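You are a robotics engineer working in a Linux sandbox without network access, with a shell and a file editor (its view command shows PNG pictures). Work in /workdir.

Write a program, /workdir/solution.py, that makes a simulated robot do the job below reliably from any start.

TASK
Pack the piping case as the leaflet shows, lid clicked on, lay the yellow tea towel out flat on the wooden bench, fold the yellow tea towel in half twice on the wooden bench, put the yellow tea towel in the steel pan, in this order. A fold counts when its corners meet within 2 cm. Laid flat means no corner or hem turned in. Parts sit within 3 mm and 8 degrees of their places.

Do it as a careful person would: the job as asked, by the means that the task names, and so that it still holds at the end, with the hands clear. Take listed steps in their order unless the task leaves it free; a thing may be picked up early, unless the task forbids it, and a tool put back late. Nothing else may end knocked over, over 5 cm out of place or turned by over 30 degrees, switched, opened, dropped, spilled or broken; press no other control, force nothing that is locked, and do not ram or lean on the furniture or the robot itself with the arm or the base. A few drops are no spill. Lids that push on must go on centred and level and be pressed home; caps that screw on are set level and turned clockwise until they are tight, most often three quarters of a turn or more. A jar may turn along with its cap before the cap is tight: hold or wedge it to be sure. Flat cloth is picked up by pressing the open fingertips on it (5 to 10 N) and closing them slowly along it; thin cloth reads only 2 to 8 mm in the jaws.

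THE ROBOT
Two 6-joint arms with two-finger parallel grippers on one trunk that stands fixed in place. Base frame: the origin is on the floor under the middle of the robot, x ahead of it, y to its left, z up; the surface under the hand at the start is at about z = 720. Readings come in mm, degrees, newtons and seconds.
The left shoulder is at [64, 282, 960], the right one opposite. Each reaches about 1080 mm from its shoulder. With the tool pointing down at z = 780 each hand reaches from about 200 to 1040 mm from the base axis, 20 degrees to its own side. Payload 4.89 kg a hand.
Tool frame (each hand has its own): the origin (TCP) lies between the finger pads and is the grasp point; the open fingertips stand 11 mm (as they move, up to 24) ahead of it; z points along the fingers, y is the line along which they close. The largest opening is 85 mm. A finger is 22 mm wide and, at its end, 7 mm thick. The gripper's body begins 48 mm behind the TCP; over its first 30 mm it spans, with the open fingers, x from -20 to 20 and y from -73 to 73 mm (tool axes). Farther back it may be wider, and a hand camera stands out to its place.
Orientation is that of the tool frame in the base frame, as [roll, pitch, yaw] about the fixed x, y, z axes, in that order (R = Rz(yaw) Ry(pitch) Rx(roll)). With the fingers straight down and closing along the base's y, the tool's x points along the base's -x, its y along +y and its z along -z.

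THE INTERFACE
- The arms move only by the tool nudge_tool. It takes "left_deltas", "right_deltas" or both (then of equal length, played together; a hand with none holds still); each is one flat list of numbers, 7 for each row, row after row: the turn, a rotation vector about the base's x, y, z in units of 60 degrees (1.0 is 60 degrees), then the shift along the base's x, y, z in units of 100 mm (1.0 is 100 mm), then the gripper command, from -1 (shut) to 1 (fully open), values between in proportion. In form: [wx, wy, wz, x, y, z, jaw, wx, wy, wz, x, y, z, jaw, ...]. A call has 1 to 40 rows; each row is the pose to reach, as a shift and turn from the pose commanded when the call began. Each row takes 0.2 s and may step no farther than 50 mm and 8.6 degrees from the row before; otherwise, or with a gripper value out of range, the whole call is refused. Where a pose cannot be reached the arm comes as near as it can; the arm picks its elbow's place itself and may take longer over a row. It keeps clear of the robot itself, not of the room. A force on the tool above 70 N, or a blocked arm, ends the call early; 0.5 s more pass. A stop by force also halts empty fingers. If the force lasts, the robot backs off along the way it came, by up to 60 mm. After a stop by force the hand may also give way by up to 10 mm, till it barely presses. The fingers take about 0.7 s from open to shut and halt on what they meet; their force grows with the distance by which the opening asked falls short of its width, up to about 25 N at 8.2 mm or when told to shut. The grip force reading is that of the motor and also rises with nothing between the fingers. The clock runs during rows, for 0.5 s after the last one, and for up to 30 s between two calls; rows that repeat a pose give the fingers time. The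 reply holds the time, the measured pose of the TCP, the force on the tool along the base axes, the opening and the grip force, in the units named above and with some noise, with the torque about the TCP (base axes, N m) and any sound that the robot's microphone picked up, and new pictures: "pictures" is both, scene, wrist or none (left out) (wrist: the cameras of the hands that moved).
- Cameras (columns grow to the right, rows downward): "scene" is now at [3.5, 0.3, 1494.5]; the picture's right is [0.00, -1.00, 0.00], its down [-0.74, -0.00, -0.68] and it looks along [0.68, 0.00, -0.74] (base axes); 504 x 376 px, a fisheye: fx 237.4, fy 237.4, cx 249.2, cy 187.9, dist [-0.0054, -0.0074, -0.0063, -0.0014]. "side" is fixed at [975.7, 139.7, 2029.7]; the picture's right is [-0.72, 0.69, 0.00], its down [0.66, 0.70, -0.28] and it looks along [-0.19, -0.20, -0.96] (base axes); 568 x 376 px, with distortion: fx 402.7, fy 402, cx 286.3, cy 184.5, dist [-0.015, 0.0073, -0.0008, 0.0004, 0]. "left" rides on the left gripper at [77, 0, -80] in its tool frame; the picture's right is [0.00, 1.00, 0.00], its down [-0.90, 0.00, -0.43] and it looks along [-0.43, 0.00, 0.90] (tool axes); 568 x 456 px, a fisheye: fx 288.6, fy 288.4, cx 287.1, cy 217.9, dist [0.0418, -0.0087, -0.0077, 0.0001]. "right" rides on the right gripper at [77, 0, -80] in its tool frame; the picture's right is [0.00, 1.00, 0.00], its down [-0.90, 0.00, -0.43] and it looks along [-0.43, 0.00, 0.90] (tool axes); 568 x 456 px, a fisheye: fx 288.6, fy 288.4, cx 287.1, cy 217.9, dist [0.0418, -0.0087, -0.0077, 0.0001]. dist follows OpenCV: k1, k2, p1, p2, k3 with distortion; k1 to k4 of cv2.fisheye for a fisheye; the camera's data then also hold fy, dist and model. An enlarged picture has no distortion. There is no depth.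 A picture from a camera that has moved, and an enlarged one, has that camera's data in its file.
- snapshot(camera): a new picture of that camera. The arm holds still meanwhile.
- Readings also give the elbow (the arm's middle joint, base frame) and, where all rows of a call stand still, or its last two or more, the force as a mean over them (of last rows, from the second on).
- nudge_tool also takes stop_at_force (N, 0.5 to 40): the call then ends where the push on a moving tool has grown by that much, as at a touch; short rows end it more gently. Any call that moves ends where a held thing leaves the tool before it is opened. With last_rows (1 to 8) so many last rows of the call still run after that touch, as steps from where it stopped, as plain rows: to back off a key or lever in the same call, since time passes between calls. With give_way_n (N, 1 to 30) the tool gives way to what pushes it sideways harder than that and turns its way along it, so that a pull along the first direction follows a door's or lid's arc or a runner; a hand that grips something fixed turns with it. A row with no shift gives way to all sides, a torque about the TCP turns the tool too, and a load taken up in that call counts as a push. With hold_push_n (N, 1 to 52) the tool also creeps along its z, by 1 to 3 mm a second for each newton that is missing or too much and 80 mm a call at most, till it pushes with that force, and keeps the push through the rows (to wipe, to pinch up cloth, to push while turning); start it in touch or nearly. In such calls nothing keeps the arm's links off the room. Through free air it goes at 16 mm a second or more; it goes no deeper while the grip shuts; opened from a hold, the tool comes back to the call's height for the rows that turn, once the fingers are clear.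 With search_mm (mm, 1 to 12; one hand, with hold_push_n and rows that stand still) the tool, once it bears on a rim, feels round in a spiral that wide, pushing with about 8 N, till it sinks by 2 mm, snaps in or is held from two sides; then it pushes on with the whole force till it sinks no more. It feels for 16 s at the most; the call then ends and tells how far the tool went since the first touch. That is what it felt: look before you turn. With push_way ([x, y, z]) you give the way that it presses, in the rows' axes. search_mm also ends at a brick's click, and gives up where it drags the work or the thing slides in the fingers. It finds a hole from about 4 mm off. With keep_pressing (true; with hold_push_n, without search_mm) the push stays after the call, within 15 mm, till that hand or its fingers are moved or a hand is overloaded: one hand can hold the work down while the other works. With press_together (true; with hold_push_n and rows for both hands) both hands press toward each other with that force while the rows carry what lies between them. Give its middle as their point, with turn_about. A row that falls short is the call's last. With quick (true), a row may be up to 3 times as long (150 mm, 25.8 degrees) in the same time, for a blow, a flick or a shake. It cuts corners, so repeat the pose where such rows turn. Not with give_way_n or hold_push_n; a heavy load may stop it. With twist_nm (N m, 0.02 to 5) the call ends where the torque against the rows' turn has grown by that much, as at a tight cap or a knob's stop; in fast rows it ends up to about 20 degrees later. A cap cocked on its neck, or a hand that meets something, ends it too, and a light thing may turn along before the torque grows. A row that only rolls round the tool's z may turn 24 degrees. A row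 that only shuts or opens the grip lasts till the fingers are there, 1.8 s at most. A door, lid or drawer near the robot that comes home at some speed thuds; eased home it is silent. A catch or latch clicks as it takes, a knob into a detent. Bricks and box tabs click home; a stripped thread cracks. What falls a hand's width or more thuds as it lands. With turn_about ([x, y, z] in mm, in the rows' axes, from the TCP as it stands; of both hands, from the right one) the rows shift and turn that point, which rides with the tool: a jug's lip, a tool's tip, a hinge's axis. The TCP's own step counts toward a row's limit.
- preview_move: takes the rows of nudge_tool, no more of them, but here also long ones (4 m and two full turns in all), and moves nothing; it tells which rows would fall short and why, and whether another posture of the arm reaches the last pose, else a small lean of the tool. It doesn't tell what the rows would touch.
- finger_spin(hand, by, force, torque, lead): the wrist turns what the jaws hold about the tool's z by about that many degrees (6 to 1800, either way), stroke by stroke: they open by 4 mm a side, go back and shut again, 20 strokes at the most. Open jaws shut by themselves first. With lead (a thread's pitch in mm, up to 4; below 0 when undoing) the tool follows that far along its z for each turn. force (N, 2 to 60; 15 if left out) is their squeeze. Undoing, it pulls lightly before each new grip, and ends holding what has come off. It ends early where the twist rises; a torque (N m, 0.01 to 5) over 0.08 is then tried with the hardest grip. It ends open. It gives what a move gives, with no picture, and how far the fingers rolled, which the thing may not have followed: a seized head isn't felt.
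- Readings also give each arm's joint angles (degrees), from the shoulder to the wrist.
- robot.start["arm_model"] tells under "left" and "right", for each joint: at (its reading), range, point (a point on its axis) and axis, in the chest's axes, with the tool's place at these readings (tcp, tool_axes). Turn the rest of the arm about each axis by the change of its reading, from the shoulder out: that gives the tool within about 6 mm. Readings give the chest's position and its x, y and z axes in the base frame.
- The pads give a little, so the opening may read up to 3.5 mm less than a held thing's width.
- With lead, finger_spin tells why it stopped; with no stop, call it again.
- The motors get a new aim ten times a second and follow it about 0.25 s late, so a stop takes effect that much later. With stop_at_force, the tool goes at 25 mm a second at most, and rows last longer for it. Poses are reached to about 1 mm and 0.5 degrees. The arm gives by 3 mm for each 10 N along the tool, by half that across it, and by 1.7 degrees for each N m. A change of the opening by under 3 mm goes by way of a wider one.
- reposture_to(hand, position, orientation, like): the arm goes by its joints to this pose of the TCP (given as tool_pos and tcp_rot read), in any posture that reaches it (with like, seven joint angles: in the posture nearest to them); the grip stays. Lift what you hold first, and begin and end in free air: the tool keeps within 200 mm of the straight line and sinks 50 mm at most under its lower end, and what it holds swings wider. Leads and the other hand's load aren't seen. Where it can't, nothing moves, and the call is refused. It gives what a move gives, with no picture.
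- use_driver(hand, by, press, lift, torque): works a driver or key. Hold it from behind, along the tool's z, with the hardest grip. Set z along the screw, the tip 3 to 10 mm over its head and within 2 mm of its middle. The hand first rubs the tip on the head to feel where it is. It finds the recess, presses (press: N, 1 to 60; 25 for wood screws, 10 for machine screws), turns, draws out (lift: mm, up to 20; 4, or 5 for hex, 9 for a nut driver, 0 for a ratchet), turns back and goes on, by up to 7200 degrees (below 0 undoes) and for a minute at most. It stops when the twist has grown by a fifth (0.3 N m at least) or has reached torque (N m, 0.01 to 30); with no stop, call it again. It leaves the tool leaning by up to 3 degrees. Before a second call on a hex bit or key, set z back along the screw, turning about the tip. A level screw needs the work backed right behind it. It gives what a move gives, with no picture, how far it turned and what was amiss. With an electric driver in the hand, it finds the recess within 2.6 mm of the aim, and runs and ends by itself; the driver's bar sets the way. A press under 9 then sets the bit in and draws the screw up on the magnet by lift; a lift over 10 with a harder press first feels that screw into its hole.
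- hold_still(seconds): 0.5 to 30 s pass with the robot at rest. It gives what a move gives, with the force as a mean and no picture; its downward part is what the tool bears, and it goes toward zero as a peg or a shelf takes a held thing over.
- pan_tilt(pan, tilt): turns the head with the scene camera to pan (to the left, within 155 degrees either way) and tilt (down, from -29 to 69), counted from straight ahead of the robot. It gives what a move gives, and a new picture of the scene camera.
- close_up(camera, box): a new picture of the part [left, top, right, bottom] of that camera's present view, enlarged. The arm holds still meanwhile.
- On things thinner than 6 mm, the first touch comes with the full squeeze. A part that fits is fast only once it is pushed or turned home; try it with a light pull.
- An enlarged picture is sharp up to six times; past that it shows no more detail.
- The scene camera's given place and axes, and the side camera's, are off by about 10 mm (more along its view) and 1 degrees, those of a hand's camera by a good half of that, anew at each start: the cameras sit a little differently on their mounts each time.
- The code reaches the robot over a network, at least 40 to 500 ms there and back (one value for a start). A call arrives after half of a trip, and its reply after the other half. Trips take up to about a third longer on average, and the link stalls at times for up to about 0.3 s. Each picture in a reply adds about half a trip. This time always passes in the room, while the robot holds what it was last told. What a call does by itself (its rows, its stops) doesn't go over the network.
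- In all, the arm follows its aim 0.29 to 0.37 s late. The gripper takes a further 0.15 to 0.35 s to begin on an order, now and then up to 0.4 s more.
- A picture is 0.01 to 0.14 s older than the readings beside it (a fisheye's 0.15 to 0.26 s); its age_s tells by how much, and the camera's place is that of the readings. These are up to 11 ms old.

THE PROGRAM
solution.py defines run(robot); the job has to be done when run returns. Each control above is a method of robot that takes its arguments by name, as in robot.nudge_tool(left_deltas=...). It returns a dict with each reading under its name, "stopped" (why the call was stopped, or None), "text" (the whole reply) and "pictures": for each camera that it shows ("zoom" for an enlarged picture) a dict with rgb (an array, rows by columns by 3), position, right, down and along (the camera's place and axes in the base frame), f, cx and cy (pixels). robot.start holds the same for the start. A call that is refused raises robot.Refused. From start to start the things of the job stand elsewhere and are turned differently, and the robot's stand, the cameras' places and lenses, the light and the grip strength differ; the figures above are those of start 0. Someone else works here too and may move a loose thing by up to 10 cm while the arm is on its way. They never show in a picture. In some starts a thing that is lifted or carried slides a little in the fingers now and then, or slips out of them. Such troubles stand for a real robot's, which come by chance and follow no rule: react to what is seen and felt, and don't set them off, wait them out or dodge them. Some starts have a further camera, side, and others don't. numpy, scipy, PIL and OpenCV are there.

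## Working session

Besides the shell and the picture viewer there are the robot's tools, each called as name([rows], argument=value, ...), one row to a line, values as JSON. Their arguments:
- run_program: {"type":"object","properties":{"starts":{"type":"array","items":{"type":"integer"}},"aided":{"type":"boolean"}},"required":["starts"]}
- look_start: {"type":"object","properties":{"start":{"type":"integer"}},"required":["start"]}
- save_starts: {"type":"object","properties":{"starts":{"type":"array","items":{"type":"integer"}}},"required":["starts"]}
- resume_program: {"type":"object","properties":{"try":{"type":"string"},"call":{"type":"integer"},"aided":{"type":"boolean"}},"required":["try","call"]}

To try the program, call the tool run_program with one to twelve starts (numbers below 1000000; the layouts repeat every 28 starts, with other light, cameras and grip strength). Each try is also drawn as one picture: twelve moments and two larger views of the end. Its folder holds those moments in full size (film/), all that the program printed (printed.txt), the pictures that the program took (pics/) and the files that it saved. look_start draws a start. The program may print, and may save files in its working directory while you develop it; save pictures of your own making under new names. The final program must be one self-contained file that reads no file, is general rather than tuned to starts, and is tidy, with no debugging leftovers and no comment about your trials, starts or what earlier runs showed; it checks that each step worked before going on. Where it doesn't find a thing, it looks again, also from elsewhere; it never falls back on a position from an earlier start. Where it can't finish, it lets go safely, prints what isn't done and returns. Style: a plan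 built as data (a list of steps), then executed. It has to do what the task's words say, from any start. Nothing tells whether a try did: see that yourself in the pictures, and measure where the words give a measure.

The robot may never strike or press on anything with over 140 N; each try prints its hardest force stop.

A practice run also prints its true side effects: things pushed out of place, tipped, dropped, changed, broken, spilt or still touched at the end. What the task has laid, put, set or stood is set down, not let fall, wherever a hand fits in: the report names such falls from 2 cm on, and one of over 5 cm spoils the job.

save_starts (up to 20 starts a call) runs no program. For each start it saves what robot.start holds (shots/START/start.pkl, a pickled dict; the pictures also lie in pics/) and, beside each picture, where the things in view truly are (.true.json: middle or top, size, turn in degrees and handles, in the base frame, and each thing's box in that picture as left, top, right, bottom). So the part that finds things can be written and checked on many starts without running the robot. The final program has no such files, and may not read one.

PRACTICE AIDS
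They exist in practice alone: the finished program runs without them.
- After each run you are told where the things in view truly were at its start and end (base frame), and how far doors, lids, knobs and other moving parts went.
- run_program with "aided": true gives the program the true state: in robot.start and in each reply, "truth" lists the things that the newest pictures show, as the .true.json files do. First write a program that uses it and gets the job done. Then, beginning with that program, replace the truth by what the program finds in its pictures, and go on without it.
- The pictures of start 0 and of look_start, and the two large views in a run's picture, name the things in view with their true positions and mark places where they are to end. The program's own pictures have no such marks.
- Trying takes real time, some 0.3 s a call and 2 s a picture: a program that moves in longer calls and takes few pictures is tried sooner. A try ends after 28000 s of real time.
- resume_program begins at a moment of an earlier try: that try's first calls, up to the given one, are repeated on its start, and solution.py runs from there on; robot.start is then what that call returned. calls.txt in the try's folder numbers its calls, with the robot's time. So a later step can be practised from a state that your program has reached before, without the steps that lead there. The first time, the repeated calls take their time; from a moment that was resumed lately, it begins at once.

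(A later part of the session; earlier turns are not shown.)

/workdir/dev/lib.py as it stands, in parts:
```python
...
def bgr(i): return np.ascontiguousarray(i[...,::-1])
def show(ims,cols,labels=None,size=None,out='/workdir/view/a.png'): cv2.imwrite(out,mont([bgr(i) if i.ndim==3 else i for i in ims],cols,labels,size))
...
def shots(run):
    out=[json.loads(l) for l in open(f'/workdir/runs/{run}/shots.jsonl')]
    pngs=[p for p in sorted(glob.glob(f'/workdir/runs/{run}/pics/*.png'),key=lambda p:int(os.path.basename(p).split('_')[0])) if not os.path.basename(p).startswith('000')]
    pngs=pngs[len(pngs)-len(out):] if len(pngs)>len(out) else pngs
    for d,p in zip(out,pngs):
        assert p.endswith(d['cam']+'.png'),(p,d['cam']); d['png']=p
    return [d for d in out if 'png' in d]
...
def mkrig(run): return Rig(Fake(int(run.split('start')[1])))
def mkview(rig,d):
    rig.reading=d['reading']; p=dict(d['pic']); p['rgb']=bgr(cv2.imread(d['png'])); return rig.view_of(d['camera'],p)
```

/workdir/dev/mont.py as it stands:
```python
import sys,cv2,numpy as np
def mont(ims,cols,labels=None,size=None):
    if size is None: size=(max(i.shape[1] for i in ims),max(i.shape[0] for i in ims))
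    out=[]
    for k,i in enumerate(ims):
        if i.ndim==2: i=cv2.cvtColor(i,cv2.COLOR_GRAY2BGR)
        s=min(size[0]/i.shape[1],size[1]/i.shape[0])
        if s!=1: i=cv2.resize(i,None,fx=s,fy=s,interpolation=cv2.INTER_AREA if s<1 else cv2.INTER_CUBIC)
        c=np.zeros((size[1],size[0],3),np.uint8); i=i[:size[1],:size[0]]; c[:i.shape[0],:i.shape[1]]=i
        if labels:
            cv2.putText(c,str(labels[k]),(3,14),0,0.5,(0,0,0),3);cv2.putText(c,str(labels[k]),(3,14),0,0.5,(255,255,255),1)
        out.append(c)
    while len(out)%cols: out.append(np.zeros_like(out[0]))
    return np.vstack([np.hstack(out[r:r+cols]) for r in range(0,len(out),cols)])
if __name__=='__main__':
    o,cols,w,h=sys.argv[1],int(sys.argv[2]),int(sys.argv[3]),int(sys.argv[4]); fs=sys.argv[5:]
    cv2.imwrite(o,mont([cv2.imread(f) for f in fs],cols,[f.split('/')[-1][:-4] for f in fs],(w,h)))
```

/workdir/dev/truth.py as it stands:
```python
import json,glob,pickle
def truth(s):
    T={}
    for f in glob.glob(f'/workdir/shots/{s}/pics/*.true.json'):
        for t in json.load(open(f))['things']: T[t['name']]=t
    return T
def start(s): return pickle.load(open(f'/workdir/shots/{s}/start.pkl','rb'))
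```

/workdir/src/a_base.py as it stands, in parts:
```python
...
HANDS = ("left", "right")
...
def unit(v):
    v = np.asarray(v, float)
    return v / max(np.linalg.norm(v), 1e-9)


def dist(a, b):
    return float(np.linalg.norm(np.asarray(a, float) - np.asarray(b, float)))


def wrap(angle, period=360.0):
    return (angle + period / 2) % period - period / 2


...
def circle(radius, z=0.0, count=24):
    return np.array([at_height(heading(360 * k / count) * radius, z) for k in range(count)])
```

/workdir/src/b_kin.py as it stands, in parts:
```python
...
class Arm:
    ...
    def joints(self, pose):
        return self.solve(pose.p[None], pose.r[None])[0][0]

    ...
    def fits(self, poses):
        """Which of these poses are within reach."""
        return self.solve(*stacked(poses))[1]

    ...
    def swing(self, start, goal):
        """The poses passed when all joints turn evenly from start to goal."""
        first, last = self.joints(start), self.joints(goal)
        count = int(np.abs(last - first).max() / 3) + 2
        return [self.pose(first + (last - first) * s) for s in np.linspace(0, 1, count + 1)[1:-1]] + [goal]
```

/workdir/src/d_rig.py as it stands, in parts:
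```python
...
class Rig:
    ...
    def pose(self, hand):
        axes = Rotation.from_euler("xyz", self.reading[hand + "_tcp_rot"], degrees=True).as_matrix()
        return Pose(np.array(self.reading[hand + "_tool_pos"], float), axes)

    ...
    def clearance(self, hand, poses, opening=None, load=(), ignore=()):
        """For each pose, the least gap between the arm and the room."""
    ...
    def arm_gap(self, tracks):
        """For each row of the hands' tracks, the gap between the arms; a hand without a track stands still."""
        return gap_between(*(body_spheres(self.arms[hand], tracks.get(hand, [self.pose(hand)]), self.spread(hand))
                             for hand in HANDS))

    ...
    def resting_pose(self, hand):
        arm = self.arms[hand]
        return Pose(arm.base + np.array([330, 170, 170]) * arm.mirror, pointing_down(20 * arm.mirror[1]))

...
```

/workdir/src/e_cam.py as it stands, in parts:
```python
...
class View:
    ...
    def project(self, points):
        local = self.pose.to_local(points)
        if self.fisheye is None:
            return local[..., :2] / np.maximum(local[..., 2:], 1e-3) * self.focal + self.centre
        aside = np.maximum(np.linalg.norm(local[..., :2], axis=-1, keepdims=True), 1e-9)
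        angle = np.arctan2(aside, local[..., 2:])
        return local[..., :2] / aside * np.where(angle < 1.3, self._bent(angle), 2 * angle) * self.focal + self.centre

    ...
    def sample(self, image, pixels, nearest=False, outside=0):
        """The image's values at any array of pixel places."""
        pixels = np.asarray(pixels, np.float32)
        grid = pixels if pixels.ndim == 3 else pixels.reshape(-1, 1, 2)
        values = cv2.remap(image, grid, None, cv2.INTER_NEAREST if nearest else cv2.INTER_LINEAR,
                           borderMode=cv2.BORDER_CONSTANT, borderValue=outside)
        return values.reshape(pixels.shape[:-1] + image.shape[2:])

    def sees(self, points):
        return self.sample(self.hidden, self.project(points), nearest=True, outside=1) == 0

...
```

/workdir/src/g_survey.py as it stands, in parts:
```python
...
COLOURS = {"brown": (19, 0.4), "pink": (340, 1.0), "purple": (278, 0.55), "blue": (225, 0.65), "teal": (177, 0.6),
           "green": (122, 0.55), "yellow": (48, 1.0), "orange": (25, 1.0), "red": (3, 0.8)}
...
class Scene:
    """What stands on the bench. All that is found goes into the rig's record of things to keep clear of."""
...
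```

run_program(starts=[36,41,49,46,33,38], aided=true)

```text
start 36: the program ran to its end; ended at 565 s after 255 calls; force stops 0; side effects: tip lid is still touched; picture: runs/012_start36/film.png
truly, at the start (base frame, mm): piping case middle [675.0, 254.0, 736.0], turned -85.0 degrees; red piping tip middle [1099.0, 259.0, 741.0], turned 77.0 degrees; orange piping tip middle [907.0, 387.0, 741.0], turned -75.0 degrees; yellow piping tip middle [837.0, 293.0, 749.0], turned 136.0 degrees; green piping tip middle [736.0, 73.0, 741.0], turned 0.0 degrees; teal piping tip middle [740.0, 442.0, 741.0], turned 62.0 degrees; blue piping tip middle [865.0, 83.0, 741.0], turned -131.0 degrees; purple piping tip middle [810.0, 141.0, 749.0], turned 153.0 degrees; pink piping tip middle [831.0, 428.0, 741.0], turned 79.0 degrees; brown piping tip middle [790.0, 348.0, 749.0], turned 164.0 degrees; case lid middle [948.0, 245.0, 769.0], turned -90.0 degrees; yellow tea towel middle [778.0, -140.0, 741.0], its own corners [[749.0, -97.0, 721.0], [711.0, -195.0, 736.0], [740.0, -181.0, 766.0], [854.0, -2.0, 721.0]], 26% lying open; wooden bench top [920.0, -90.0, 720.0], turned 90.0 degrees; towel pan top [840.0, -360.0, 724.0], turned -89.0 degrees; black pastry board middle [888.0, 245.0, 724.0], turned -90.0 degrees
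truly, at the end (base frame, mm): piping case middle [675.0, 254.0, 736.0], turned -85.0 degrees; red piping tip middle [1099.0, 259.0, 741.0], turned 77.0 degrees; orange piping tip middle [650.0, 271.0, 755.0], turned -72.0 degrees; yellow piping tip middle [653.0, 232.0, 755.0], turned 73.0 degrees; green piping tip middle [657.0, 195.0, 755.0], turned -40.0 degrees; teal piping tip middle [692.0, 332.0, 755.0], turned 111.0 degrees; blue piping tip middle [696.0, 293.0, 755.0], turned -174.0 degrees; purple piping tip middle [699.0, 255.0, 755.0], turned 87.0 degrees; pink piping tip middle [702.0, 218.0, 755.0], turned 7.0 degrees; brown piping tip middle [706.0, 180.0, 755.0], turned 112.0 degrees; case lid middle [677.0, 248.0, 781.0], turned -83.0 degrees; yellow tea towel middle [778.0, -140.0, 741.0], its own corners [[749.0, -97.0, 721.0], [711.0, -195.0, 736.0], [740.0, -181.0, 766.0], [854.0, -2.0, 721.0]], 26% lying open; wooden bench top [920.0, -90.0, 720.0], turned 90.0 degrees; towel pan top [840.0, -360.0, 724.0], turned -89.0 degrees; black pastry board middle [888.0, 245.0, 724.0], turned -90.0 degrees

start 41: the program ran to its end; ended at 701 s after 366 calls; force stops 0; side effects: tip lid is still touched; picture: runs/012_start41/film.png
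truly, at the start (base frame, mm): piping case middle [551.0, 223.0, 736.0], turned -90.0 degrees; red piping tip middle [757.0, 361.0, 741.0], turned 2.0 degrees; orange piping tip middle [826.0, 347.0, 741.0], turned -91.0 degrees; yellow piping tip middle [762.0, 127.0, 749.0], turned -27.0 degrees; green piping tip middle [697.0, -25.0, 741.0], turned 30.0 degrees; teal piping tip middle [679.0, 133.0, 749.0], turned 14.0 degrees; blue piping tip middle [736.0, 350.0, 730.0], turned 66.0 degrees; purple piping tip middle [693.0, 370.0, 741.0], turned 104.0 degrees; pink piping tip middle [827.0, 39.0, 741.0], turned 30.0 degrees; brown piping tip middle [694.0, 210.0, 749.0], turned -112.0 degrees; case lid middle [848.0, 195.0, 769.0], turned -90.0 degrees; yellow tea towel middle [781.0, -97.0, 744.0], its own corners [[773.0, -56.0, 722.0], [696.0, -143.0, 722.0], [718.0, -148.0, 773.0], [906.0, -2.0, 721.0]], 25% lying open; wooden bench top [821.0, -140.0, 720.0], turned 90.0 degrees; towel pan top [787.0, -484.0, 724.0], turned -76.0 degrees; black pastry board middle [788.0, 195.0, 724.0], turned -90.0 degrees; steel pan middle [787.0, -484.0, 740.0], turned -76.0 degrees
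truly, at the end (base frame, mm): piping case middle [549.0, 217.0, 736.0], turned -86.0 degrees; red piping tip middle [522.0, 272.0, 755.0], turned 62.0 degrees; orange piping tip middle [525.0, 234.0, 755.0], turned -64.0 degrees; yellow piping tip middle [527.0, 197.0, 755.0], turned -78.0 degrees; green piping tip middle [529.0, 159.0, 755.0], turned 27.0 degrees; teal piping tip middle [569.0, 294.0, 755.0], turned -25.0 degrees; blue piping tip middle [736.0, 350.0, 730.0], turned 66.0 degrees; purple piping tip middle [574.0, 219.0, 755.0], turned 169.0 degrees; pink piping tip middle [576.0, 181.0, 755.0], turned 5.0 degrees; brown piping tip middle [579.0, 143.0, 755.0], turned -145.0 degrees; case lid middle [549.0, 217.0, 768.0], turned -86.0 degrees; yellow tea towel middle [781.0, -98.0, 744.0], its own corners [[773.0, -56.0, 722.0], [696.0, -143.0, 722.0], [718.0, -148.0, 773.0], [906.0, -2.0, 721.0]], 25% lying open; wooden bench top [821.0, -140.0, 720.0], turned 90.0 degrees; towel pan top [787.0, -484.0, 724.0], turned -76.0 degrees; black pastry board middle [788.0, 195.0, 724.0], turned -90.0 degrees

start 49: the program ran to its end; ended at 68 s after 27 calls; force stops 0; side effects: none; picture: runs/012_start49/film.png
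truly, at the start (base frame, mm): piping case middle [317.0, 524.0, 736.0], turned -38.0 degrees; red piping tip middle [384.0, 873.0, 741.0], turned 14.0 degrees; orange piping tip middle [364.0, 582.0, 732.0], turned 131.0 degrees; yellow piping tip middle [298.0, 794.0, 741.0], turned -103.0 degrees; green piping tip middle [227.0, 698.0, 741.0], turned 79.0 degrees; teal piping tip middle [361.0, 733.0, 749.0], turned 166.0 degrees; blue piping tip middle [435.0, 583.0, 749.0], turned 156.0 degrees; purple piping tip middle [469.0, 460.0, 741.0], turned -85.0 degrees; pink piping tip middle [428.0, 656.0, 749.0], turned 159.0 degrees; brown piping tip middle [602.0, 594.0, 741.0], turned 84.0 degrees; case lid middle [515.0, 767.0, 769.0], turned 148.0 degrees; yellow tea towel middle [620.0, 364.0, 742.0], its own corners [[586.0, 408.0, 721.0], [579.0, 283.0, 721.0], [599.0, 290.0, 766.0], [668.0, 500.0, 721.0]], 25% lying open; wooden bench top [750.0, 481.0, 720.0], turned 135.0 degrees; towel pan top [983.0, 268.0, 724.0], turned -23.0 degrees
truly, at the end (base frame, mm): piping case middle [317.0, 524.0, 736.0], turned -38.0 degrees; red piping tip middle [384.0, 873.0, 741.0], turned 14.0 degrees; orange piping tip middle [364.0, 582.0, 732.0], turned 131.0 degrees; yellow piping tip middle [298.0, 794.0, 741.0], turned -103.0 degrees; green piping tip middle [227.0, 698.0, 741.0], turned 79.0 degrees; teal piping tip middle [361.0, 733.0, 749.0], turned 166.0 degrees; blue piping tip middle [435.0, 583.0, 749.0], turned 156.0 degrees; purple piping tip middle [469.0, 460.0, 741.0], turned -85.0 degrees; pink piping tip middle [428.0, 656.0, 749.0], turned 159.0 degrees; brown piping tip middle [602.0, 594.0, 741.0], turned 84.0 degrees; case lid middle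 [515.0, 767.0, 769.0], turned 148.0 degrees; yellow tea towel middle [620.0, 364.0, 742.0], its own corners [[586.0, 408.0, 721.0], [579.0, 283.0, 721.0], [599.0, 290.0, 766.0], [668.0, 500.0, 721.0]], 25% lying open; wooden bench top [750.0, 481.0, 720.0], turned 135.0 degrees; towel pan top [983.0, 268.0, 724.0], turned -23.0 degrees; black pastry board middle [482.0, 694.0, 724.0], turned -49.0 degrees

start 46: the program ran to its end; ended at 477 s after 229 calls; force stops 0; side effects: none; picture: runs/012_start46/film.png
truly, at the start (base frame, mm): piping case middle [639.0, 244.0, 736.0], turned -93.0 degrees; red piping tip middle [785.0, 194.0, 749.0], turned 37.0 degrees; orange piping tip middle [909.0, 413.0, 730.0], turned -147.0 degrees; yellow piping tip middle [827.0, 53.0, 741.0], turned -90.0 degrees; green piping tip middle [683.0, 29.0, 741.0], turned -76.0 degrees; teal piping tip middle [543.0, 300.0, 741.0], turned 8.0 degrees; blue piping tip middle [973.0, 402.0, 741.0], turned 59.0 degrees; purple piping tip middle [738.0, 457.0, 741.0], turned -38.0 degrees; pink piping tip middle [814.0, 277.0, 749.0], turned -61.0 degrees; brown piping tip middle [814.0, 409.0, 730.0], turned 25.0 degrees; case lid middle [933.0, 188.0, 768.0], turned -92.0 degrees; yellow tea towel middle [757.0, -163.0, 742.0], its own corners [[755.0, -124.0, 721.0], [675.0, -200.0, 731.0], [696.0, -234.0, 728.0], [874.0, -68.0, 721.0]], 26% lying open; wooden bench top [871.0, -90.0, 720.0], turned 90.0 degrees; towel pan top [885.0, -371.0, 724.0], turned -70.0 degrees; black pastry board middle [838.0, 245.0, 724.0], turned -90.0 degrees
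truly, at the end (base frame, mm): piping case middle [642.0, 241.0, 736.0], turned -94.0 degrees; red piping tip middle [622.0, 299.0, 755.0], turned 107.0 degrees; orange piping tip middle [619.0, 262.0, 755.0], turned -57.0 degrees; yellow piping tip middle [616.0, 223.0, 755.0], turned -52.0 degrees; green piping tip middle [614.0, 186.0, 755.0], turned -111.0 degrees; teal piping tip middle [670.0, 315.0, 755.0], turned 73.0 degrees; blue piping tip middle [668.0, 277.0, 755.0], turned 115.0 degrees; purple piping tip middle [665.0, 239.0, 755.0], turned 2.0 degrees; pink piping tip middle [663.0, 202.0, 755.0], turned 3.0 degrees; brown piping tip middle [660.0, 164.0, 755.0], turned -127.0 degrees; case lid middle [933.0, 188.0, 768.0], turned -92.0 degrees; yellow tea towel middle [757.0, -163.0, 742.0], its own corners [[755.0, -124.0, 721.0], [675.0, -200.0, 731.0], [696.0, -234.0, 728.0], [874.0, -68.0, 721.0]], 26% lying open; wooden bench top [871.0, -90.0, 720.0], turned 90.0 degrees; towel pan top [885.0, -371.0, 724.0], turned -70.0 degrees; black pastry board middle [838.0, 245.0, 724.0], turned -90.0 degrees; piping case leaflet middle [1102.0, 39.0, 853.0], turned -90.0 degrees

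start 33: the program ran to its end; ended at 522 s after 253 calls; force stops 0; side effects: none; picture: runs/012_start33/film.png
truly, at the start (base frame, mm): piping case middle [637.0, 350.0, 736.0], turned -85.0 degrees; red piping tip middle [642.0, 137.0, 741.0], turned -7.0 degrees; orange piping tip middle [877.0, 481.0, 741.0], turned -130.0 degrees; yellow piping tip middle [777.0, 237.0, 749.0], turned -9.0 degrees; green piping tip middle [801.0, 378.0, 749.0], turned -67.0 degrees; teal piping tip middle [753.0, 464.0, 741.0], turned -110.0 degrees; blue piping tip middle [696.0, 120.0, 741.0], turned 111.0 degrees; purple piping tip middle [772.0, 88.0, 741.0], turned 26.0 degrees; pink piping tip middle [781.0, 131.0, 730.0], turned 5.0 degrees; brown piping tip middle [736.0, 316.0, 749.0], turned 145.0 degrees; case lid middle [898.0, 295.0, 769.0], turned -90.0 degrees; yellow tea towel middle [711.0, 2.0, 740.0], its own corners [[703.0, 28.0, 721.0], [637.0, -48.0, 721.0], [641.0, -23.0, 731.0], [820.0, 82.0, 721.0]], 24% lying open; wooden bench top [871.0, -40.0, 720.0], turned 90.0 degrees; towel pan top [854.0, -369.0, 724.0], turned -86.0 degrees; black pastry board middle [838.0, 295.0, 724.0], turned -90.0 degrees; steel pan middle [854.0, -369.0, 740.0], turned -86.0 degrees
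truly, at the end (base frame, mm): piping case middle [638.0, 351.0, 736.0], turned -86.0 degrees; red piping tip middle [610.0, 406.0, 755.0], turned -59.0 degrees; orange piping tip middle [613.0, 368.0, 755.0], turned -72.0 degrees; yellow piping tip middle [615.0, 330.0, 755.0], turned -64.0 degrees; green piping tip middle [618.0, 293.0, 755.0], turned -125.0 degrees; teal piping tip middle [657.0, 428.0, 755.0], turned -52.0 degrees; blue piping tip middle [659.0, 391.0, 755.0], turned 140.0 degrees; purple piping tip middle [662.0, 353.0, 755.0], turned -18.0 degrees; pink piping tip middle [781.0, 131.0, 730.0], turned 5.0 degrees; brown piping tip middle [667.0, 277.0, 755.0], turned 89.0 degrees; case lid middle [638.0, 351.0, 768.0], turned -86.0 degrees; yellow tea towel middle [711.0, 2.0, 740.0], its own corners [[703.0, 28.0, 721.0], [637.0, -48.0, 721.0], [641.0, -24.0, 731.0], [820.0, 82.0, 721.0]], 24% lying open; wooden bench top [871.0, -40.0, 720.0], turned 90.0 degrees; towel pan top [854.0, -369.0, 724.0], turned -86.0 degrees; black pastry board middle [838.0, 295.0, 724.0], turned -90.0 degrees

start 38: the program ran to its end; ended at 407 s after 204 calls; force stops 0; side effects: none; picture: runs/012_start38/film.png
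truly, at the start (base frame, mm): piping case middle [624.0, 242.0, 736.0], turned -91.0 degrees; red piping tip middle [668.0, 420.0, 741.0], turned -2.0 degrees; orange piping tip middle [772.0, 263.0, 749.0], turned 25.0 degrees; yellow piping tip middle [876.0, 24.0, 741.0], turned 110.0 degrees; green piping tip middle [741.0, 139.0, 749.0], turned 43.0 degrees; teal piping tip middle [769.0, 414.0, 730.0], turned 7.0 degrees; blue piping tip middle [743.0, 436.0, 741.0], turned -127.0 degrees; purple piping tip middle [1009.0, 290.0, 741.0], turned -177.0 degrees; pink piping tip middle [744.0, 89.0, 741.0], turned -63.0 degrees; brown piping tip middle [943.0, 67.0, 741.0], turned 11.0 degrees; case lid middle [898.0, 245.0, 769.0], turned -90.0 degrees; yellow tea towel middle [711.0, -113.0, 743.0], its own corners [[678.0, -67.0, 721.0], [643.0, -185.0, 723.0], [735.0, -204.0, 764.0], [796.0, 24.0, 721.0]], 29% lying open; wooden bench top [871.0, -90.0, 720.0], turned 90.0 degrees; towel pan top [810.0, -408.0, 724.0], turned -100.0 degrees; steel pan middle [810.0, -408.0, 740.0], turned -100.0 degrees; black pastry board middle [838.0, 245.0, 724.0], turned -90.0 degrees
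truly, at the end (base frame, mm): piping case middle [625.0, 241.0, 736.0], turned -91.0 degrees; red piping tip middle [603.0, 299.0, 755.0], turned 50.0 degrees; orange piping tip middle [602.0, 261.0, 755.0], turned 94.0 degrees; yellow piping tip middle [600.0, 223.0, 755.0], turned 53.0 degrees; green piping tip middle [599.0, 185.0, 755.0], turned -4.0 degrees; teal piping tip middle [651.0, 318.0, 755.0], turned -160.0 degrees; blue piping tip middle [650.0, 278.0, 755.0], turned -173.0 degrees; purple piping tip middle [648.0, 241.0, 755.0], turned 126.0 degrees; pink piping tip middle [648.0, 203.0, 755.0], turned -105.0 degrees; brown piping tip middle [647.0, 165.0, 755.0], turned -35.0 degrees; case lid middle [625.0, 241.0, 768.0], turned -91.0 degrees; yellow tea towel middle [711.0, -113.0, 743.0], its own corners [[678.0, -67.0, 721.0], [643.0, -185.0, 723.0], [735.0, -204.0, 764.0], [796.0, 24.0, 721.0]], 29% lying open; wooden bench top [871.0, -90.0, 720.0], turned 90.0 degrees; towel pan top [810.0, -408.0, 724.0], turned -100.0 degrees; black pastry board middle [838.0, 245.0, 724.0], turned -90.0 degrees
```

```bash
cd /workdir; for s in 36 41 49 46 33 38; do echo "== $s"; grep -E "MISSED|FAILED|LIDPLAN|lid |Error|Blocked|Failed|Displaced|lidfit" runs/012_start$s/log.txt | cut -c1-260 | uniq -c | head -24; done
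```

```text
== 36
      1    lid [-0.3  1.6] 0.5 [728.0, 811.0]
      9 MISSED Missed('the hand met something beside the red tip')
      1 FAILED Failed('the red tip is not on its peg')
      1    lid [0.7 1.6] 0.5 [728.0, 811.0]
      1   lidfit [ 0.2  0.2 -0.5  0.4  0.3  0.3] 0.95 0.93
      1 LIDPLAN left [-0.   -0.1  -0.99] 54.0 1
      1   lidfit [-0.1  0.7  0.4 -0.7 -0.1  0.1] 0.8 0.88
      1   lidfit [ 7.6  0.5 -0.4  1.1  3.8 -1.2] 0.66 0.77
      1   lid touch 13.8
      1     raise Missed("the lid does not go over the tips")
      1 <run_path>.Missed: the lid does not go over the tips
== 41
      1    lid [0.4 0.3] 0.3 [728.0, 811.0]
      9 MISSED Blocked('no hand can get at the blue tip')
      1 FAILED Failed('the blue tip is not on its peg')
      1    lid [0.2 0.5] 0.1 [728.0, 811.0]
      1   lidfit [-0.7  1.6 -1.1 -0.4 -0.2  0.1] 0.99 0.94
      1 LIDPLAN left [ 0.  0. -1.] 54.0 1
      1   lidfit [-0.1  0.3  0.5 -0.1 -0.1  0.2] 0.78 0.86
      1   lidfit [ 4.8  0.7  2.8 -0.   2.5 -0.6] 0.9 0.73
      1   lid touch 7.6
      1     raise Blocked(stopped or "a pose was out of reach")
      1 <run_path>.Blocked: stopped in row 10 (left hand): it sank and bears again, or is held from two sides; the commanded pose is now the measured one
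== 49
      1    lid [ 1.1 -1.1] -0.5 [728.0, 811.0]
      1 MISSED Blocked('the right hand has no clear way back')
      1     raise Blocked(f"the {hand} hand has no clear way back")
      1 <run_path>.Blocked: the right hand has no clear way back
      1 AttributeError: 'float' object has no attribute 'astype'
== 46
      1    lid [ 0.7 -2.8] -1.7 [720.0, 816.0]
      1 MISSED Missed('the orange tip is not where it was')
      1 MISSED Missed('the orange tip does not go on to its peg')
      1    lid [ 0.8 -2.5] -1.8 [720.0, 816.0]
      1   lidfit [ 1.8 -1.5 -2.4  3.3 -1.1  0.7] 0.68 0.98
      1     raise Displaced("the lid is not where it was")
      1 <run_path>.Displaced: the lid is not where it was
== 33
      1    lid [-0.7 -2.9] -0.5 [728.0, 811.0]
      1 FAILED Hidden('the pink tip is not in sight')
      1 MISSED Dropped('stopped in row 12 (left hand): the held thing left the tool; the commanded pose is now the measured one')
      1    lid [-0.8 -3.9] -0.7 [728.0, 811.0]
      1   lidfit [ 2.8 -0.9  0.   0.7 -0.3 -0.1] 0.71 1.0
      1 LIDPLAN left [ 0.  0. -1.] 54.0 1
      1   lidfit [ 0.9  0.2  0.4 -0.7  0.5 -0.1] 0.83 0.85
      1   lidfit [-3.4  0.1 -1.1 -0.5 -1.6  0.4] 0.78 0.74
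      1   lid touch 4.3
      1   lid press -0.3  time: 517.2
      1   lidfit [ 1.1  0.2  1.4 -0.6  0.6 -0.3] 0.81 0.84
      1    lid [-0.1 -0.5] -0.3 [726.0, 809.0]
== 38
      2    lid [-0.2 -1.5] -0.9 [728.0, 811.0]
      1   lidfit [ 1.4 -0.9 -1.1 -0.   0.3  0. ] 0.95 1.0
      1 LIDPLAN left [ 0.  0. -1.] 54.0 1
      1   lidfit [ 0.3  1.   0.6 -0.2  0.1 -0.2] 0.81 0.86
      1   lidfit [ 1.1  0.4  0.4 -0.   0.5 -0.1] 0.78 0.75
      1   lid touch 2.9
      1   lid press 0.3  time: 401.7
      1   lidfit [-0.4  0.1  1.2 -0.7  0.4  0.1] 0.81 0.84
      1    lid [-0.2  1.2] -1.5 [726.0, 809.0]
```

```bash
cd /workdir && grep -B4 -A22 "lid press" runs/012_start38/log.txt | cut -c1-330 | head -40; echo; grep -B2 -A3 "lid touch" runs/012_start41/log.txt | cut -c1-400; echo; grep -B12 "Dropped" runs/012_start33/log.txt | cut -c1-200; grep -h "seated" runs/012_start*/log.txt | awk '{print $(NF-2),$(NF-1),$NF}' | sort -n | awk 'NR<6||NR%12==0' ; grep -h "casefit" runs/012_start*/log.txt | awk '{print $(NF-1),$NF}' | sort -n | head -5;  grep -h "inhand" runs/012_start*/log.txt | awk '{print $NF,$0}' | sort -n | head -6
```

```text
#199 t396 r488 nudge  l10 [625.8, 240.8, 819.6] F[-0.2, -0.1, -1.4] w56.2 g24.2 
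#200 t399 r494 nudge  l13 [625.4, 240.7, 807.1] F[0.2, -0.4, 0.7] w56.2 g25.3 stopped in row 12 (left hand): the force on the tool changed
  lid touch 2.9
#201 t402 r500 nudge  l10 [624.9, 241.4, 804.5] F[-9.13, 4.9, 34.66] w56.2 g25.2  heard:snap
  lid press 0.3  time: 401.7
left_tool_pos: [624.9, 241.4, 804.5]
left_tcp_rot: [179.8, 0.1, 178.1]
left_ft_force: [-11.5, 6.0, 45.0]
left_mean force: [-9.13, 4.9, 34.66]
left_moment: [-0.26, 0.28, 0.02]
left_gripper_width: 56.2
left_finger_force: 25.2
left_joint angles: [4.6, 29.4, 0.0, 107.2, 136.6, 90.2, 2.6]
left_elbow: [268.3, 395.9, 1330.0]
right_tool_pos: [389.3, -589.8, 1129.7]
right_tcp_rot: [179.8, 0.2, 160.2]
right_ft_force: [0.7, 0.1, 0.2]
right_mean force: [0.04, 0.0, 0.18]
right_moment: [0.02, -0.01, 0.04]
right_gripper_width: 85.2
right_finger_force: 0.2
right_joint angles: [-48.4, -20.1, 0.0, 1
#202 t404 r505 nudge  l3 [625.0, 241.5, 804.7] F[-0.01, -0.07, 0.37] w74.4 g0.0 
#203 t406 r507 nudge  l5 [625.1, 240.9, 830.3] F[0.3, 0.3, -0.2] w74.4 g0.1 
#204 t0 r509 snaps left  taken:
  lidfit [-0.4  0.1  1.2 -0.7  0.4  0.1] 0.81 0.84
TIPS bro [1 0 0] pin [1 0 0] pur [-1  0  0] blu [ 0 -1  0] tea [-1  1  0] gre [ 1 -1  0] yel [ 0 -1  0] ora [ 0 -1  0] red [ 0 -1  0]

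#364 t689 r1008 nudge  l10 [550.8, 216.7, 816.9] F[-0.1, 0.3, -2.1] w56.1 g32.0 
#365 t691 r1012 nudge  l13 [551.0, 217.8, 809.3] F[0.2, 0.2, 1.0] w56.1 g32.9 stopped in row 8 (left hand): the force on the tool changed 
  lid touch 7.6
#366 t701 r1040 nudge  l10 [547.2, 216.7, 804.7] F[-0.88, 2.16, 9.04] w56.1 g33.0 stopped in row 10 (left hand): it sank and bears again, or i the left tool went since the first touch:[-3.5, -0.4, -4.5] heard:snap
Traceback (most recent call last):
  File "solution.py", line 1754, in run

FAILED Hidden('the pink tip is not in sight')
#83 t204 r240 nudge  l10 [823.6, 58.2, 837.6] F[0.4, -0.2, -0.8] w85.0 g0.1 
#84 t0 r242 snaps left  taken:
PLAN purple left 38 [ 0.  0. -1.] None None
#85 t208 r245 nudge  l12 [773.2, 89.5, 795.1] F[0.0, -0.6, -0.8] w37.3 g0.1 
#86 t0 r247 snaps left  taken:
#87 t210 r248 nudge  l1 [773.2, 87.7, 784.5] F[0.0, -0.4, -0.6] w37.3 g0.1 
#88 t212 r252 nudge  l8 [773.5, 87.6, 746.5] F[-0.7, -0.2, -0.5] w37.3 g0.0 
#89 t214 r253 nudge  l2 [773.4, 87.6, 746.4] F[0.04, 0.01, -0.09] w26.0 g0.1 
#90 t216 r256 nudge  l3 [773.4, 87.6, 746.4] F[-0.11, -0.18, -0.28] w23.5 g38.8 
#91 t218 r258 nudge  l5 [774.2, 87.6, 795.7] F[-0.6, 0.5, 1.1] w23.5 g38.7 
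#92 t221 r262 nudge  l12 [663.5, 349.9, 806.9] F[0.0, -0.2, -0.3] w0.3 g31.0 stopped in row 12 (left hand): the held thing left the tool;
MISSED Dropped('stopped in row 12 (left hand): the held thing left the tool; the commanded pose is now the measured one')
0.55 1.0 0.88
0.57 1.0 0.94
0.59 1.0 1.0
0.59 1.0 1.0
0.6 1.0 0.76
0.64 1.0 0.78
0.68 1.0 0.3
0.73 1.0 0.89
0.86 0.49
0.89 0.85
0.92 0.58
0.95 0.39
0.96 0.44
0.44   inhand [ 2.4  0.2 -0.8 -5.9  6.4] 0.44
0.48   inhand [ 1.6 -0.5 -1.5 -1.   4.6] 0.48
0.5   inhand [0.2 0.1 2.6 1.6 3.8] 0.5
0.51   inhand [ 0.5 -0.5 -0.3 -0.3  6.1] 0.51
0.51   inhand [-0.3  0.8 -0.5 -5.6  6.2] 0.51
0.52   inhand [ 1.6  0.4 -1.1 -2.4  5.6] 0.52
```

```bash
cd /workdir && grep -A9 "PLAN red" runs/012_start36/log.txt | grep -E "PLAN|stopped" | cut -c1-160 | head -18; echo; tail -42 runs/012_start49/log.txt | cut -c1-170 | grep -vE "^\s+\^|File" | head -30; echo; grep -B16 -A14 "does not go on" runs/012_start46/log.txt | cut -c1-170; grep TIPS runs/012_start{33,41,46}/log.txt
```

```text
PLAN red left 59 [ 0.56 -0.32 -0.77] None None
#171 t352 r433 nudge  l8 [1087.6, 265.3, 757.0] F[1.3, -0.2, 0.5] w36.4 g0.0 stopped in row 8 (left hand): the force on the tool changed 
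PLAN red left 98 [ 0.62 -0.17 -0.77] None None
#179 t372 r451 nudge  l8 [1086.4, 262.1, 756.4] F[-0.7, -0.9, 2.4] w37.6 g0.1 stopped in row 8 (left hand): the force on the tool changed 
PLAN red left 157 [ 0.56 -0.32 -0.77] None None
#187 t393 r471 nudge  l8 [1088.4, 265.6, 756.5] F[-0.4, -0.4, 0.6] w37.5 g0.1 stopped in row 8 (left hand): the force on the tool changed 
PLAN red left 196 [ 0.62 -0.17 -0.77] None None
#195 t414 r491 nudge  l8 [1087.2, 262.8, 756.9] F[1.0, -0.4, 0.8] w36.9 g0.0 stopped in row 8 (left hand): the force on the tool changed 
PLAN red left 255 [ 0.56 -0.32 -0.77] None None
#203 t434 r509 nudge  l8 [1088.4, 265.8, 757.2] F[-0.5, -0.4, 1.4] w36.8 g0.0 stopped in row 8 (left hand): the force on the tool changed 
PLAN red left 294 [ 0.62 -0.17 -0.77] None None
#211 t455 r527 nudge  l8 [1087.3, 262.1, 756.5] F[-0.1, 0.7, 1.4] w36.5 g0.0 stopped in row 8 (left hand): the force on the tool changed 
PLAN red left 352 [ 0.56 -0.32 -0.77] None None
#219 t476 r546 nudge  l8 [1088.1, 265.8, 756.4] F[0.4, -0.4, 0.8] w37.8 g0.1 stopped in row 8 (left hand): the force on the tool changed 
PLAN red left 391 [ 0.62 -0.17 -0.77] None None
#227 t496 r563 nudge  l8 [1086.7, 263.1, 756.2] F[-1.2, -0.3, 2.2] w37.1 g0.0 stopped in row 8 (left hand): the force on the tool changed 
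PLAN red left 450 [ 0.56 -0.32 -0.77] None None
#235 t517 r587 nudge  l8 [1088.3, 265.3, 756.4] F[-0.7, -1.0, 1.8] w37.7 g0.0 stopped in row 8 (left hand): the force on the tool changed 

#26 t67 r99 nudge  l3 [389.7, 587.1, 1130.6] F[0.0, -0.26, -0.3] w85.1 g0.1 
#27 t68 r99 nudge  l1 [389.7, 587.1, 1130.6] F[-0.12, -0.2, -0.14] w85.1 g0.1 
Traceback (most recent call last):
<run_path>.Blocked: the right hand has no clear way back

During handling of the above exception, another exception occurred:

Traceback (most recent call last):
AttributeError: 'float' object has no attribute 'astype'


#170 t0 r417 snaps left  taken:
PLAN orange left 44 [-0.01 -0.91 -0.41] None None
#171 t353 r422 nudge  l19 [907.5, 422.4, 790.2] F[0.4, -0.5, -0.1] w37.6 g0.1 
#172 t0 r423 snaps left  taken:
#173 t354 r425 nudge  l1 [909.5, 421.0, 780.2] F[-0.3, 0.3, -0.5] w37.6 g0.0 
#174 t357 r427 nudge  l8 [910.3, 422.0, 741.9] F[0.5, -0.3, -0.2] w37.6 g0.1 
#175 t360 r430 nudge  l2 [911.2, 422.1, 741.6] F[0.01, 0.1, 0.02] w26.4 g0.1 
#176 t362 r431 nudge  l3 [911.2, 422.1, 741.5] F[-0.03, -0.03, -0.01] w24.0 g37.1 
#177 t364 r434 nudge  l5 [910.2, 421.7, 790.8] F[0.7, -0.4, -0.8] w24.0 g36.2 
#178 t370 r443 nudge  l29 [612.9, 277.2, 807.6] F[-0.2, 0.4, 0.5] w24.0 g37.1 
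#179 t0 r444 snaps left  taken:
  inhand [ 1.6 -0.5 -1.5 -1.   4.6] 0.48
  casefit [ 0.9 -0.2 -0.2] 1.0 0.31
#180 t372 r447 nudge  l3 [615.0, 274.5, 786.2] F[-0.1, -0.5, -0.2] w24.0 g36.4 
#181 t374 r450 nudge  l4 [615.0, 275.7, 768.6] F[-0.6, -0.4, -0.2] w24.0 g36.7 stopped in row 4 (left hand): the force on the tool changed 
  short 8.3
MISSED Missed('the orange tip does not go on to its peg')
#182 t376 r452 nudge  l4 [615.3, 275.6, 803.7] F[-0.5, -0.6, -0.4] w24.0 g36.4 
#183 t383 r460 nudge  l29 [912.0, 422.9, 789.2] F[-0.4, 0.1, -0.9] w24.0 g36.6 
#184 t0 r461 snaps left  taken:
  inhand [-0.9  0.3  2.4  0.7  6.4] 0.95
#185 t385 r463 nudge  l4 [911.0, 420.7, 754.5] F[0.7, -0.5, -0.5] w24.0 g36.8 
#186 t388 r467 nudge  l8 [911.8, 422.1, 741.4] F[0.6, -0.2, -0.1] w24.0 g36.6 stopped in row 8 (left hand): the force on the tool changed 
#187 t390 r470 nudge  l3 [911.8, 422.1, 741.3] F[0.19, 0.05, 0.18] w25.6 g0.1 
#188 t392 r471 nudge  l3 [911.8, 422.1, 741.3] F[0.28, -0.17, 0.03] w45.7 g0.0 
#189 t394 r473 nudge  l6 [910.7, 422.1, 789.9] F[-0.2, 0.4, -0.5] w45.7 g0.1 
#190 t398 r476 nudge  l17 [956.7, 411.3, 834.0] F[-0.3, 0.1, 0.1] w85.0 g0.0 
#191 t0 r478 snaps left  taken:
PLAN orange left 45 [-0.01 -0.91 -0.41] None None
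#192 t403 r481 nudge  l17 [911.3, 423.2, 788.9] F[-0.3, 0.0, 0.4] w36.7 g0.0 
#193 t0 r483 snaps left  taken:
runs/012_start33/log.txt:TIPS bro [ 0 -1 -1] pink ? pur [ 1  1 -1] blu [-1 -1 -1] tea [-2  3 -1] gre [-1  3 -1] yel [ 1  0 -1] ora [-4  3 -1] red [ 0  1 -1]
runs/012_start33/log.txt:TIPS bro [1 2 0] pink ? pur [-1  2  0] blu [0 1 0] tea [-1  1  0] gre [1 1 0] yel [-1  0  0] ora [-1  1  0] red [-1  1  0]
runs/012_start33/log.txt:TIPS bro [0 1 0] pink ? pur [0 1 0] blu [0 1 0] tea [0 0 0] gre [0 1 0] yel [0 0 0] ora [0 0 0] red [0 0 0]
runs/012_start41/log.txt:TIPS bro [-2  0 -1] pin [ 1  0 -1] pur [-1  1 -1] blu [-1  0 -1] tilt102 tea [-3  0 -1] gre [ 1  1 -1] yel [-2  0 -1] ora [-1  0 -1] red [-1  1 -1]
runs/012_start41/log.txt:TIPS bro [1 0 0] pin [ 1 -1  0] pur [1 0 0] blu [ 0 -1 -1] tilt102 tea [1 0 0] gre [1 0 0] yel [1 1 0] ora [0 1 0] red [1 0 0]
runs/012_start46/log.txt:TIPS bro [-2  3  0] tilt105 pin [-1  3 -1] pur [-4  2 -1] blu [-7  3  9] tea [-3  0 -1] gre [ 2  2 -1] yel [-1  4 -1] ora [114 599 -12] tilt102 red [ 0  0 -1]
runs/012_start46/log.txt:TIPS bro [2 0 0] pin [2 0 0] pur [ 1 -1  0] blu [ 1 -1  0] tea [0 0 0] gre [ 3 -1  0] yel [ 2 -2  0] ora [2 0 0] red [ 2 -1  0]
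```

```bash
cd /workdir && cat > /tmp/v.py <<'E'
exec(open('dev/lib.py').read())
ims=[];lab=[]
for run,ks in(('012_start36',[-2,-1]),('012_start41',[-1]),('012_start46',[-1])):
    a=[d for d in shots(run) if d['tag']=='lid']
    for k in ks: ims.append(bgr(cv2.imread(a[k]['png']))); lab.append(run)
S=shots('012_start33'); rig=mkrig('012_start33'); c=[]
for d in S:
    if d['tag'] in('survey','pink') and d['cam'] in HANDS:
        v=mkview(rig,d); p=np.array([781,131,730.])
        if v.sees(p[None]).all(): c.append((dist(v.pose.p,p)/unit(v.pose.p-p)[2]**2,v))
for _,v in sorted(c,key=lambda x:x[0])[:2]:
    q=v.project(np.array([781,131,730.])).astype(int); im=cv2.copyMakeBorder(v.rgb,80,80,80,80,0)[q[1]+80-57:q[1]+80+57,q[0]+80-71:q[0]+80+71]; ims.append(cv2.resize(im,(568,456),interpolation=cv2.INTER_CUBIC)); lab.append('33 pink')
show(ims,3,lab)
E
python /tmp/v.py; grep -B8 "no clear way back'" runs/012_start49/log.txt | head -12 | cut -c1-170
```

```text
#25 t0 r58 snaps right  taken:
TIPS bro [-1 -1 -1] pin [-2  0 -1] pur [-1  0 -1] blu [-2  0 -1] tea [-2  0 -1] gre [-3  1 -1] yel [-3  1 -1] ora [-269  166  -10] tilt89 red [-3  1 -1]
   case [ 0.2 -0.6] -0.1 [720.0, 752.0]
   lid [ 1.1 -1.1] -0.5 [728.0, 811.0]
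   pan [-8.  -4.1] 0.2 None
   board [2.  3.9] 0.1 [720.0, 728.0]
mounts {'left': array([-0.97, -4.43, -5.25, -0.39,  0.12, -0.53]), 'right': array([ 3.15,  1.32, -3.79, -0.95,  0.14, -0.05])}
PLAN brown left 3 [ 0.  0. -1.] None None
MISSED Blocked('the right hand has no clear way back')
```

View /workdir/view/a.png

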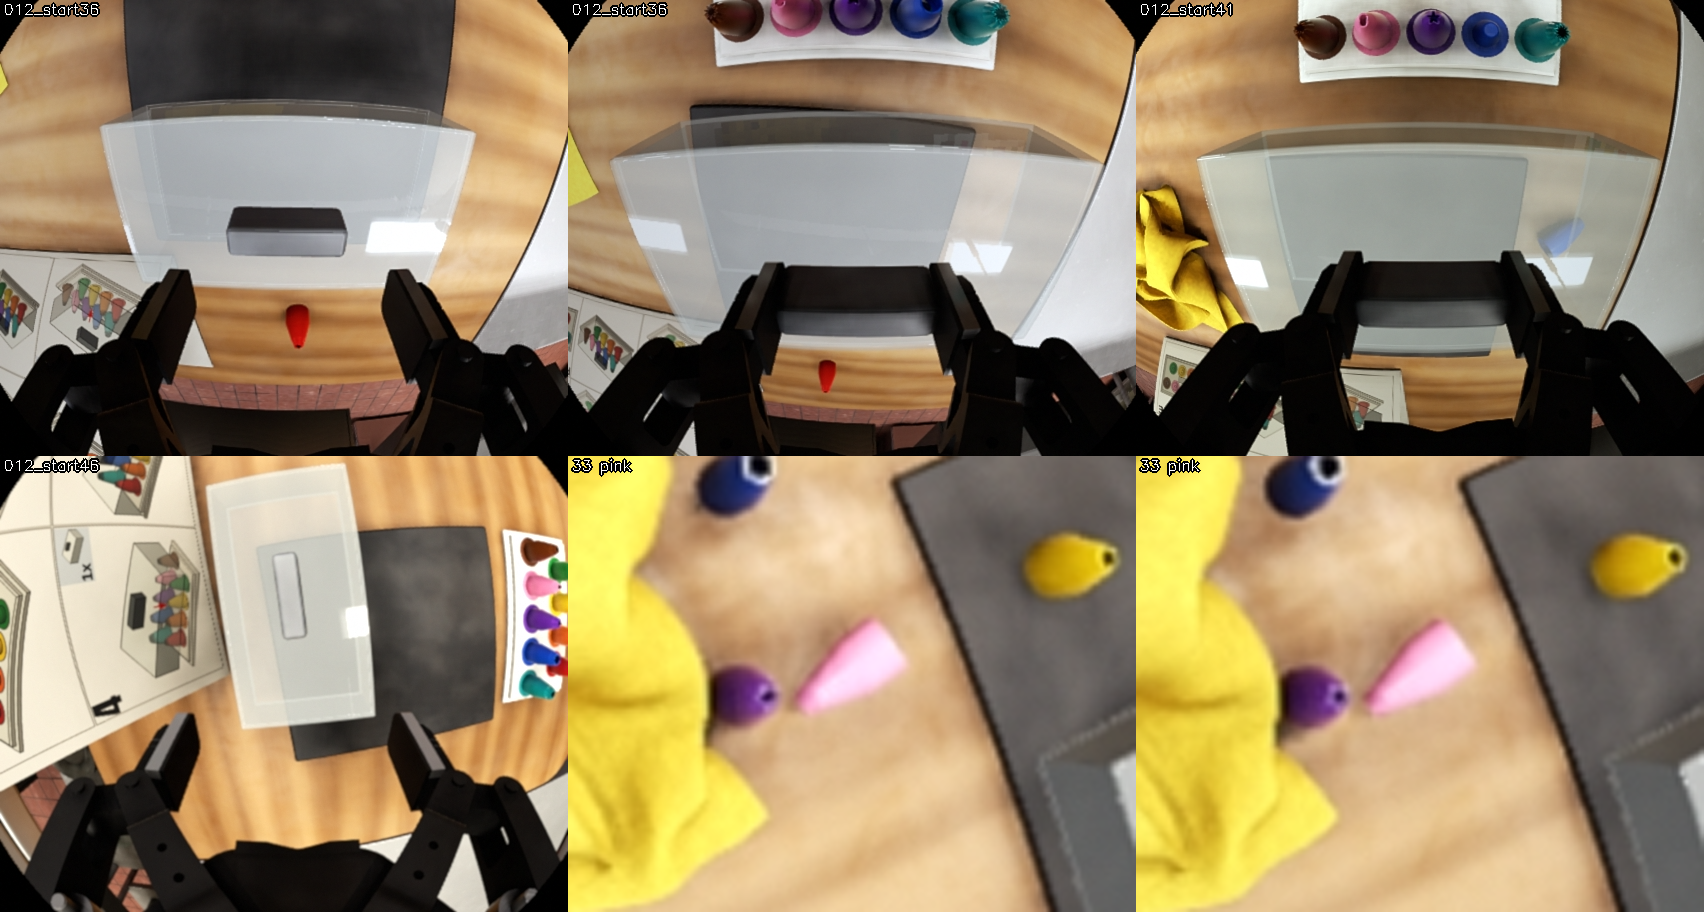

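```bash
cd /workdir && cat > /tmp/v.py <<'E'
exec(open('dev/lib.py').read())
def log(*a): pass
S=shots('012_start49'); rig=mkrig('012_start49'); d=S[-1]; rig.reading=d['reading']; sc=Scene(rig)
print([ (x['n'],x['cam'],x['reading'][x['cam']+'_tool_pos']) for x in S if x['cam'] in HANDS])
a=rig.arms['right']; q=rig.pose('right'); g=rig.resting_pose('right')
path=[q]+a.swing(q,g); print(np.round(a.joints(q)),np.round(a.joints(g)))
print(np.round(rig.arm_gap({'right':path})[::3]), np.round(rig.clearance('right',path)[::3]), a.fits(path).all())
# colours of tips in close and far views
import collections
R=collections.defaultdict(list)
for run in sorted(glob.glob('runs/01[012]_start*')):
    run=run[5:]; S=shots(run); rig=mkrig(run)
    for d in S:
        if d['tag'] not in('survey','') or d['cam'] not in HANDS: continue
        v=mkview(rig,d)
        for c in COLOURS:
            t=d['truth'].get(c+' piping tip')
            if not t: continue
            p=np.array(t['centre']); 
            if not v.sees(p+circle(14.)).all() or unit(v.pose.p-p)[2]<0.85: continue
            px=v.project(p+circle(3.)); R[c,run].append([np.median(wrap(v.sample(v.hue,px,nearest=True)-COLOURS[c][0])),np.median(v.sample(v.saturation,px)),np.median(v.sample(v.brightness,px))])
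for c in COLOURS:
    A=np.array([np.median(x,0) for (k,r),x in R.items() if k==c]); print(c,'hue',np.round(np.sort(A[:,0])[[0,1,len(A)//2,-2,-1]]),'sat',np.round(np.sort(A[:,1])[[0,1,2,len(A)//2,-1]],2),'br',np.round(np.sort(A[:,2])[[0,1,len(A)//2,-2,-1]],2))
E
python /tmp/v.py
```

```text
[(4, 'left', [883.5, 141.6, 1048.2]), (6, 'left', [912.6, 209.2, 1098.4]), (8, 'left', [822.8, 592.2, 1050.2]), (10, 'left', [669.6, 415.0, 1050.3]), (12, 'left', [408.8, 670.8, 1049.5]), (14, 'left', [583.9, 842.1, 1049.0]), (16, 'left', [347.4, 504.4, 871.4]), (18, 'left', [330.0, 484.9, 954.1]), (20, 'left', [323.4, 586.1, 876.5]), (23, 'right', [316.4, 275.2, 1019.1]), (25, 'right', [255.0, 289.4, 1186.4])]
[ 62.  16.  77. 123.  84. -11.] [-48. -20. 108.  88.  90. -28.]
[ 13. 105. 190. 260. 325. 380. 381. 378. 372. 363. 351. 337. 322.] [ 58.  94. 103. 112. 118. 122. 122. 120. 115. 106.  94.  81.  66.] True
brown hue [-1. -0.  1.  3.  3.] sat [0.69 0.79 0.79 0.87 0.92] br [0.31 0.35 0.45 0.52 0.72]
pink hue [-20.  -4.  -1.   1.  19.] sat [0.2  0.32 0.37 0.42 0.55] br [0.83 1.01 1.06 1.18 1.23]
purple hue [-7. -4.  7. 17. 22.] sat [0.56 0.57 0.59 0.61 0.77] br [0.47 0.54 0.63 0.68 0.71]
blue hue [-3. -1.  2.  8.  9.] sat [0.3  0.52 0.57 0.73 0.89] br [0.48 0.58 0.72 0.83 0.97]
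teal hue [-9. -0.  0.  4.  4.] sat [0.41 0.69 0.7  0.73 0.89] br [0.5  0.53 0.59 0.72 0.88]
green hue [-48. -24. -10.   6.   8.] sat [0.39 0.61 0.64 0.67 0.96] br [0.25 0.45 0.66 0.91 1.08]
yellow hue [-7. -1.  2.  3.  4.] sat [0.62 0.75 0.86 0.87 0.97] br [0.77 0.81 1.03 1.07 1.1 ]
orange hue [-5. -5. -1. 15. 24.] sat [0.66 0.68 0.72 0.93 0.98] br [0.86 0.88 0.95 1.1  1.14]
red hue [0. 2. 3. 5. 7.] sat [0.51 0.75 0.82 0.88 0.95] br [0.64 0.79 0.92 0.94 0.98]
```

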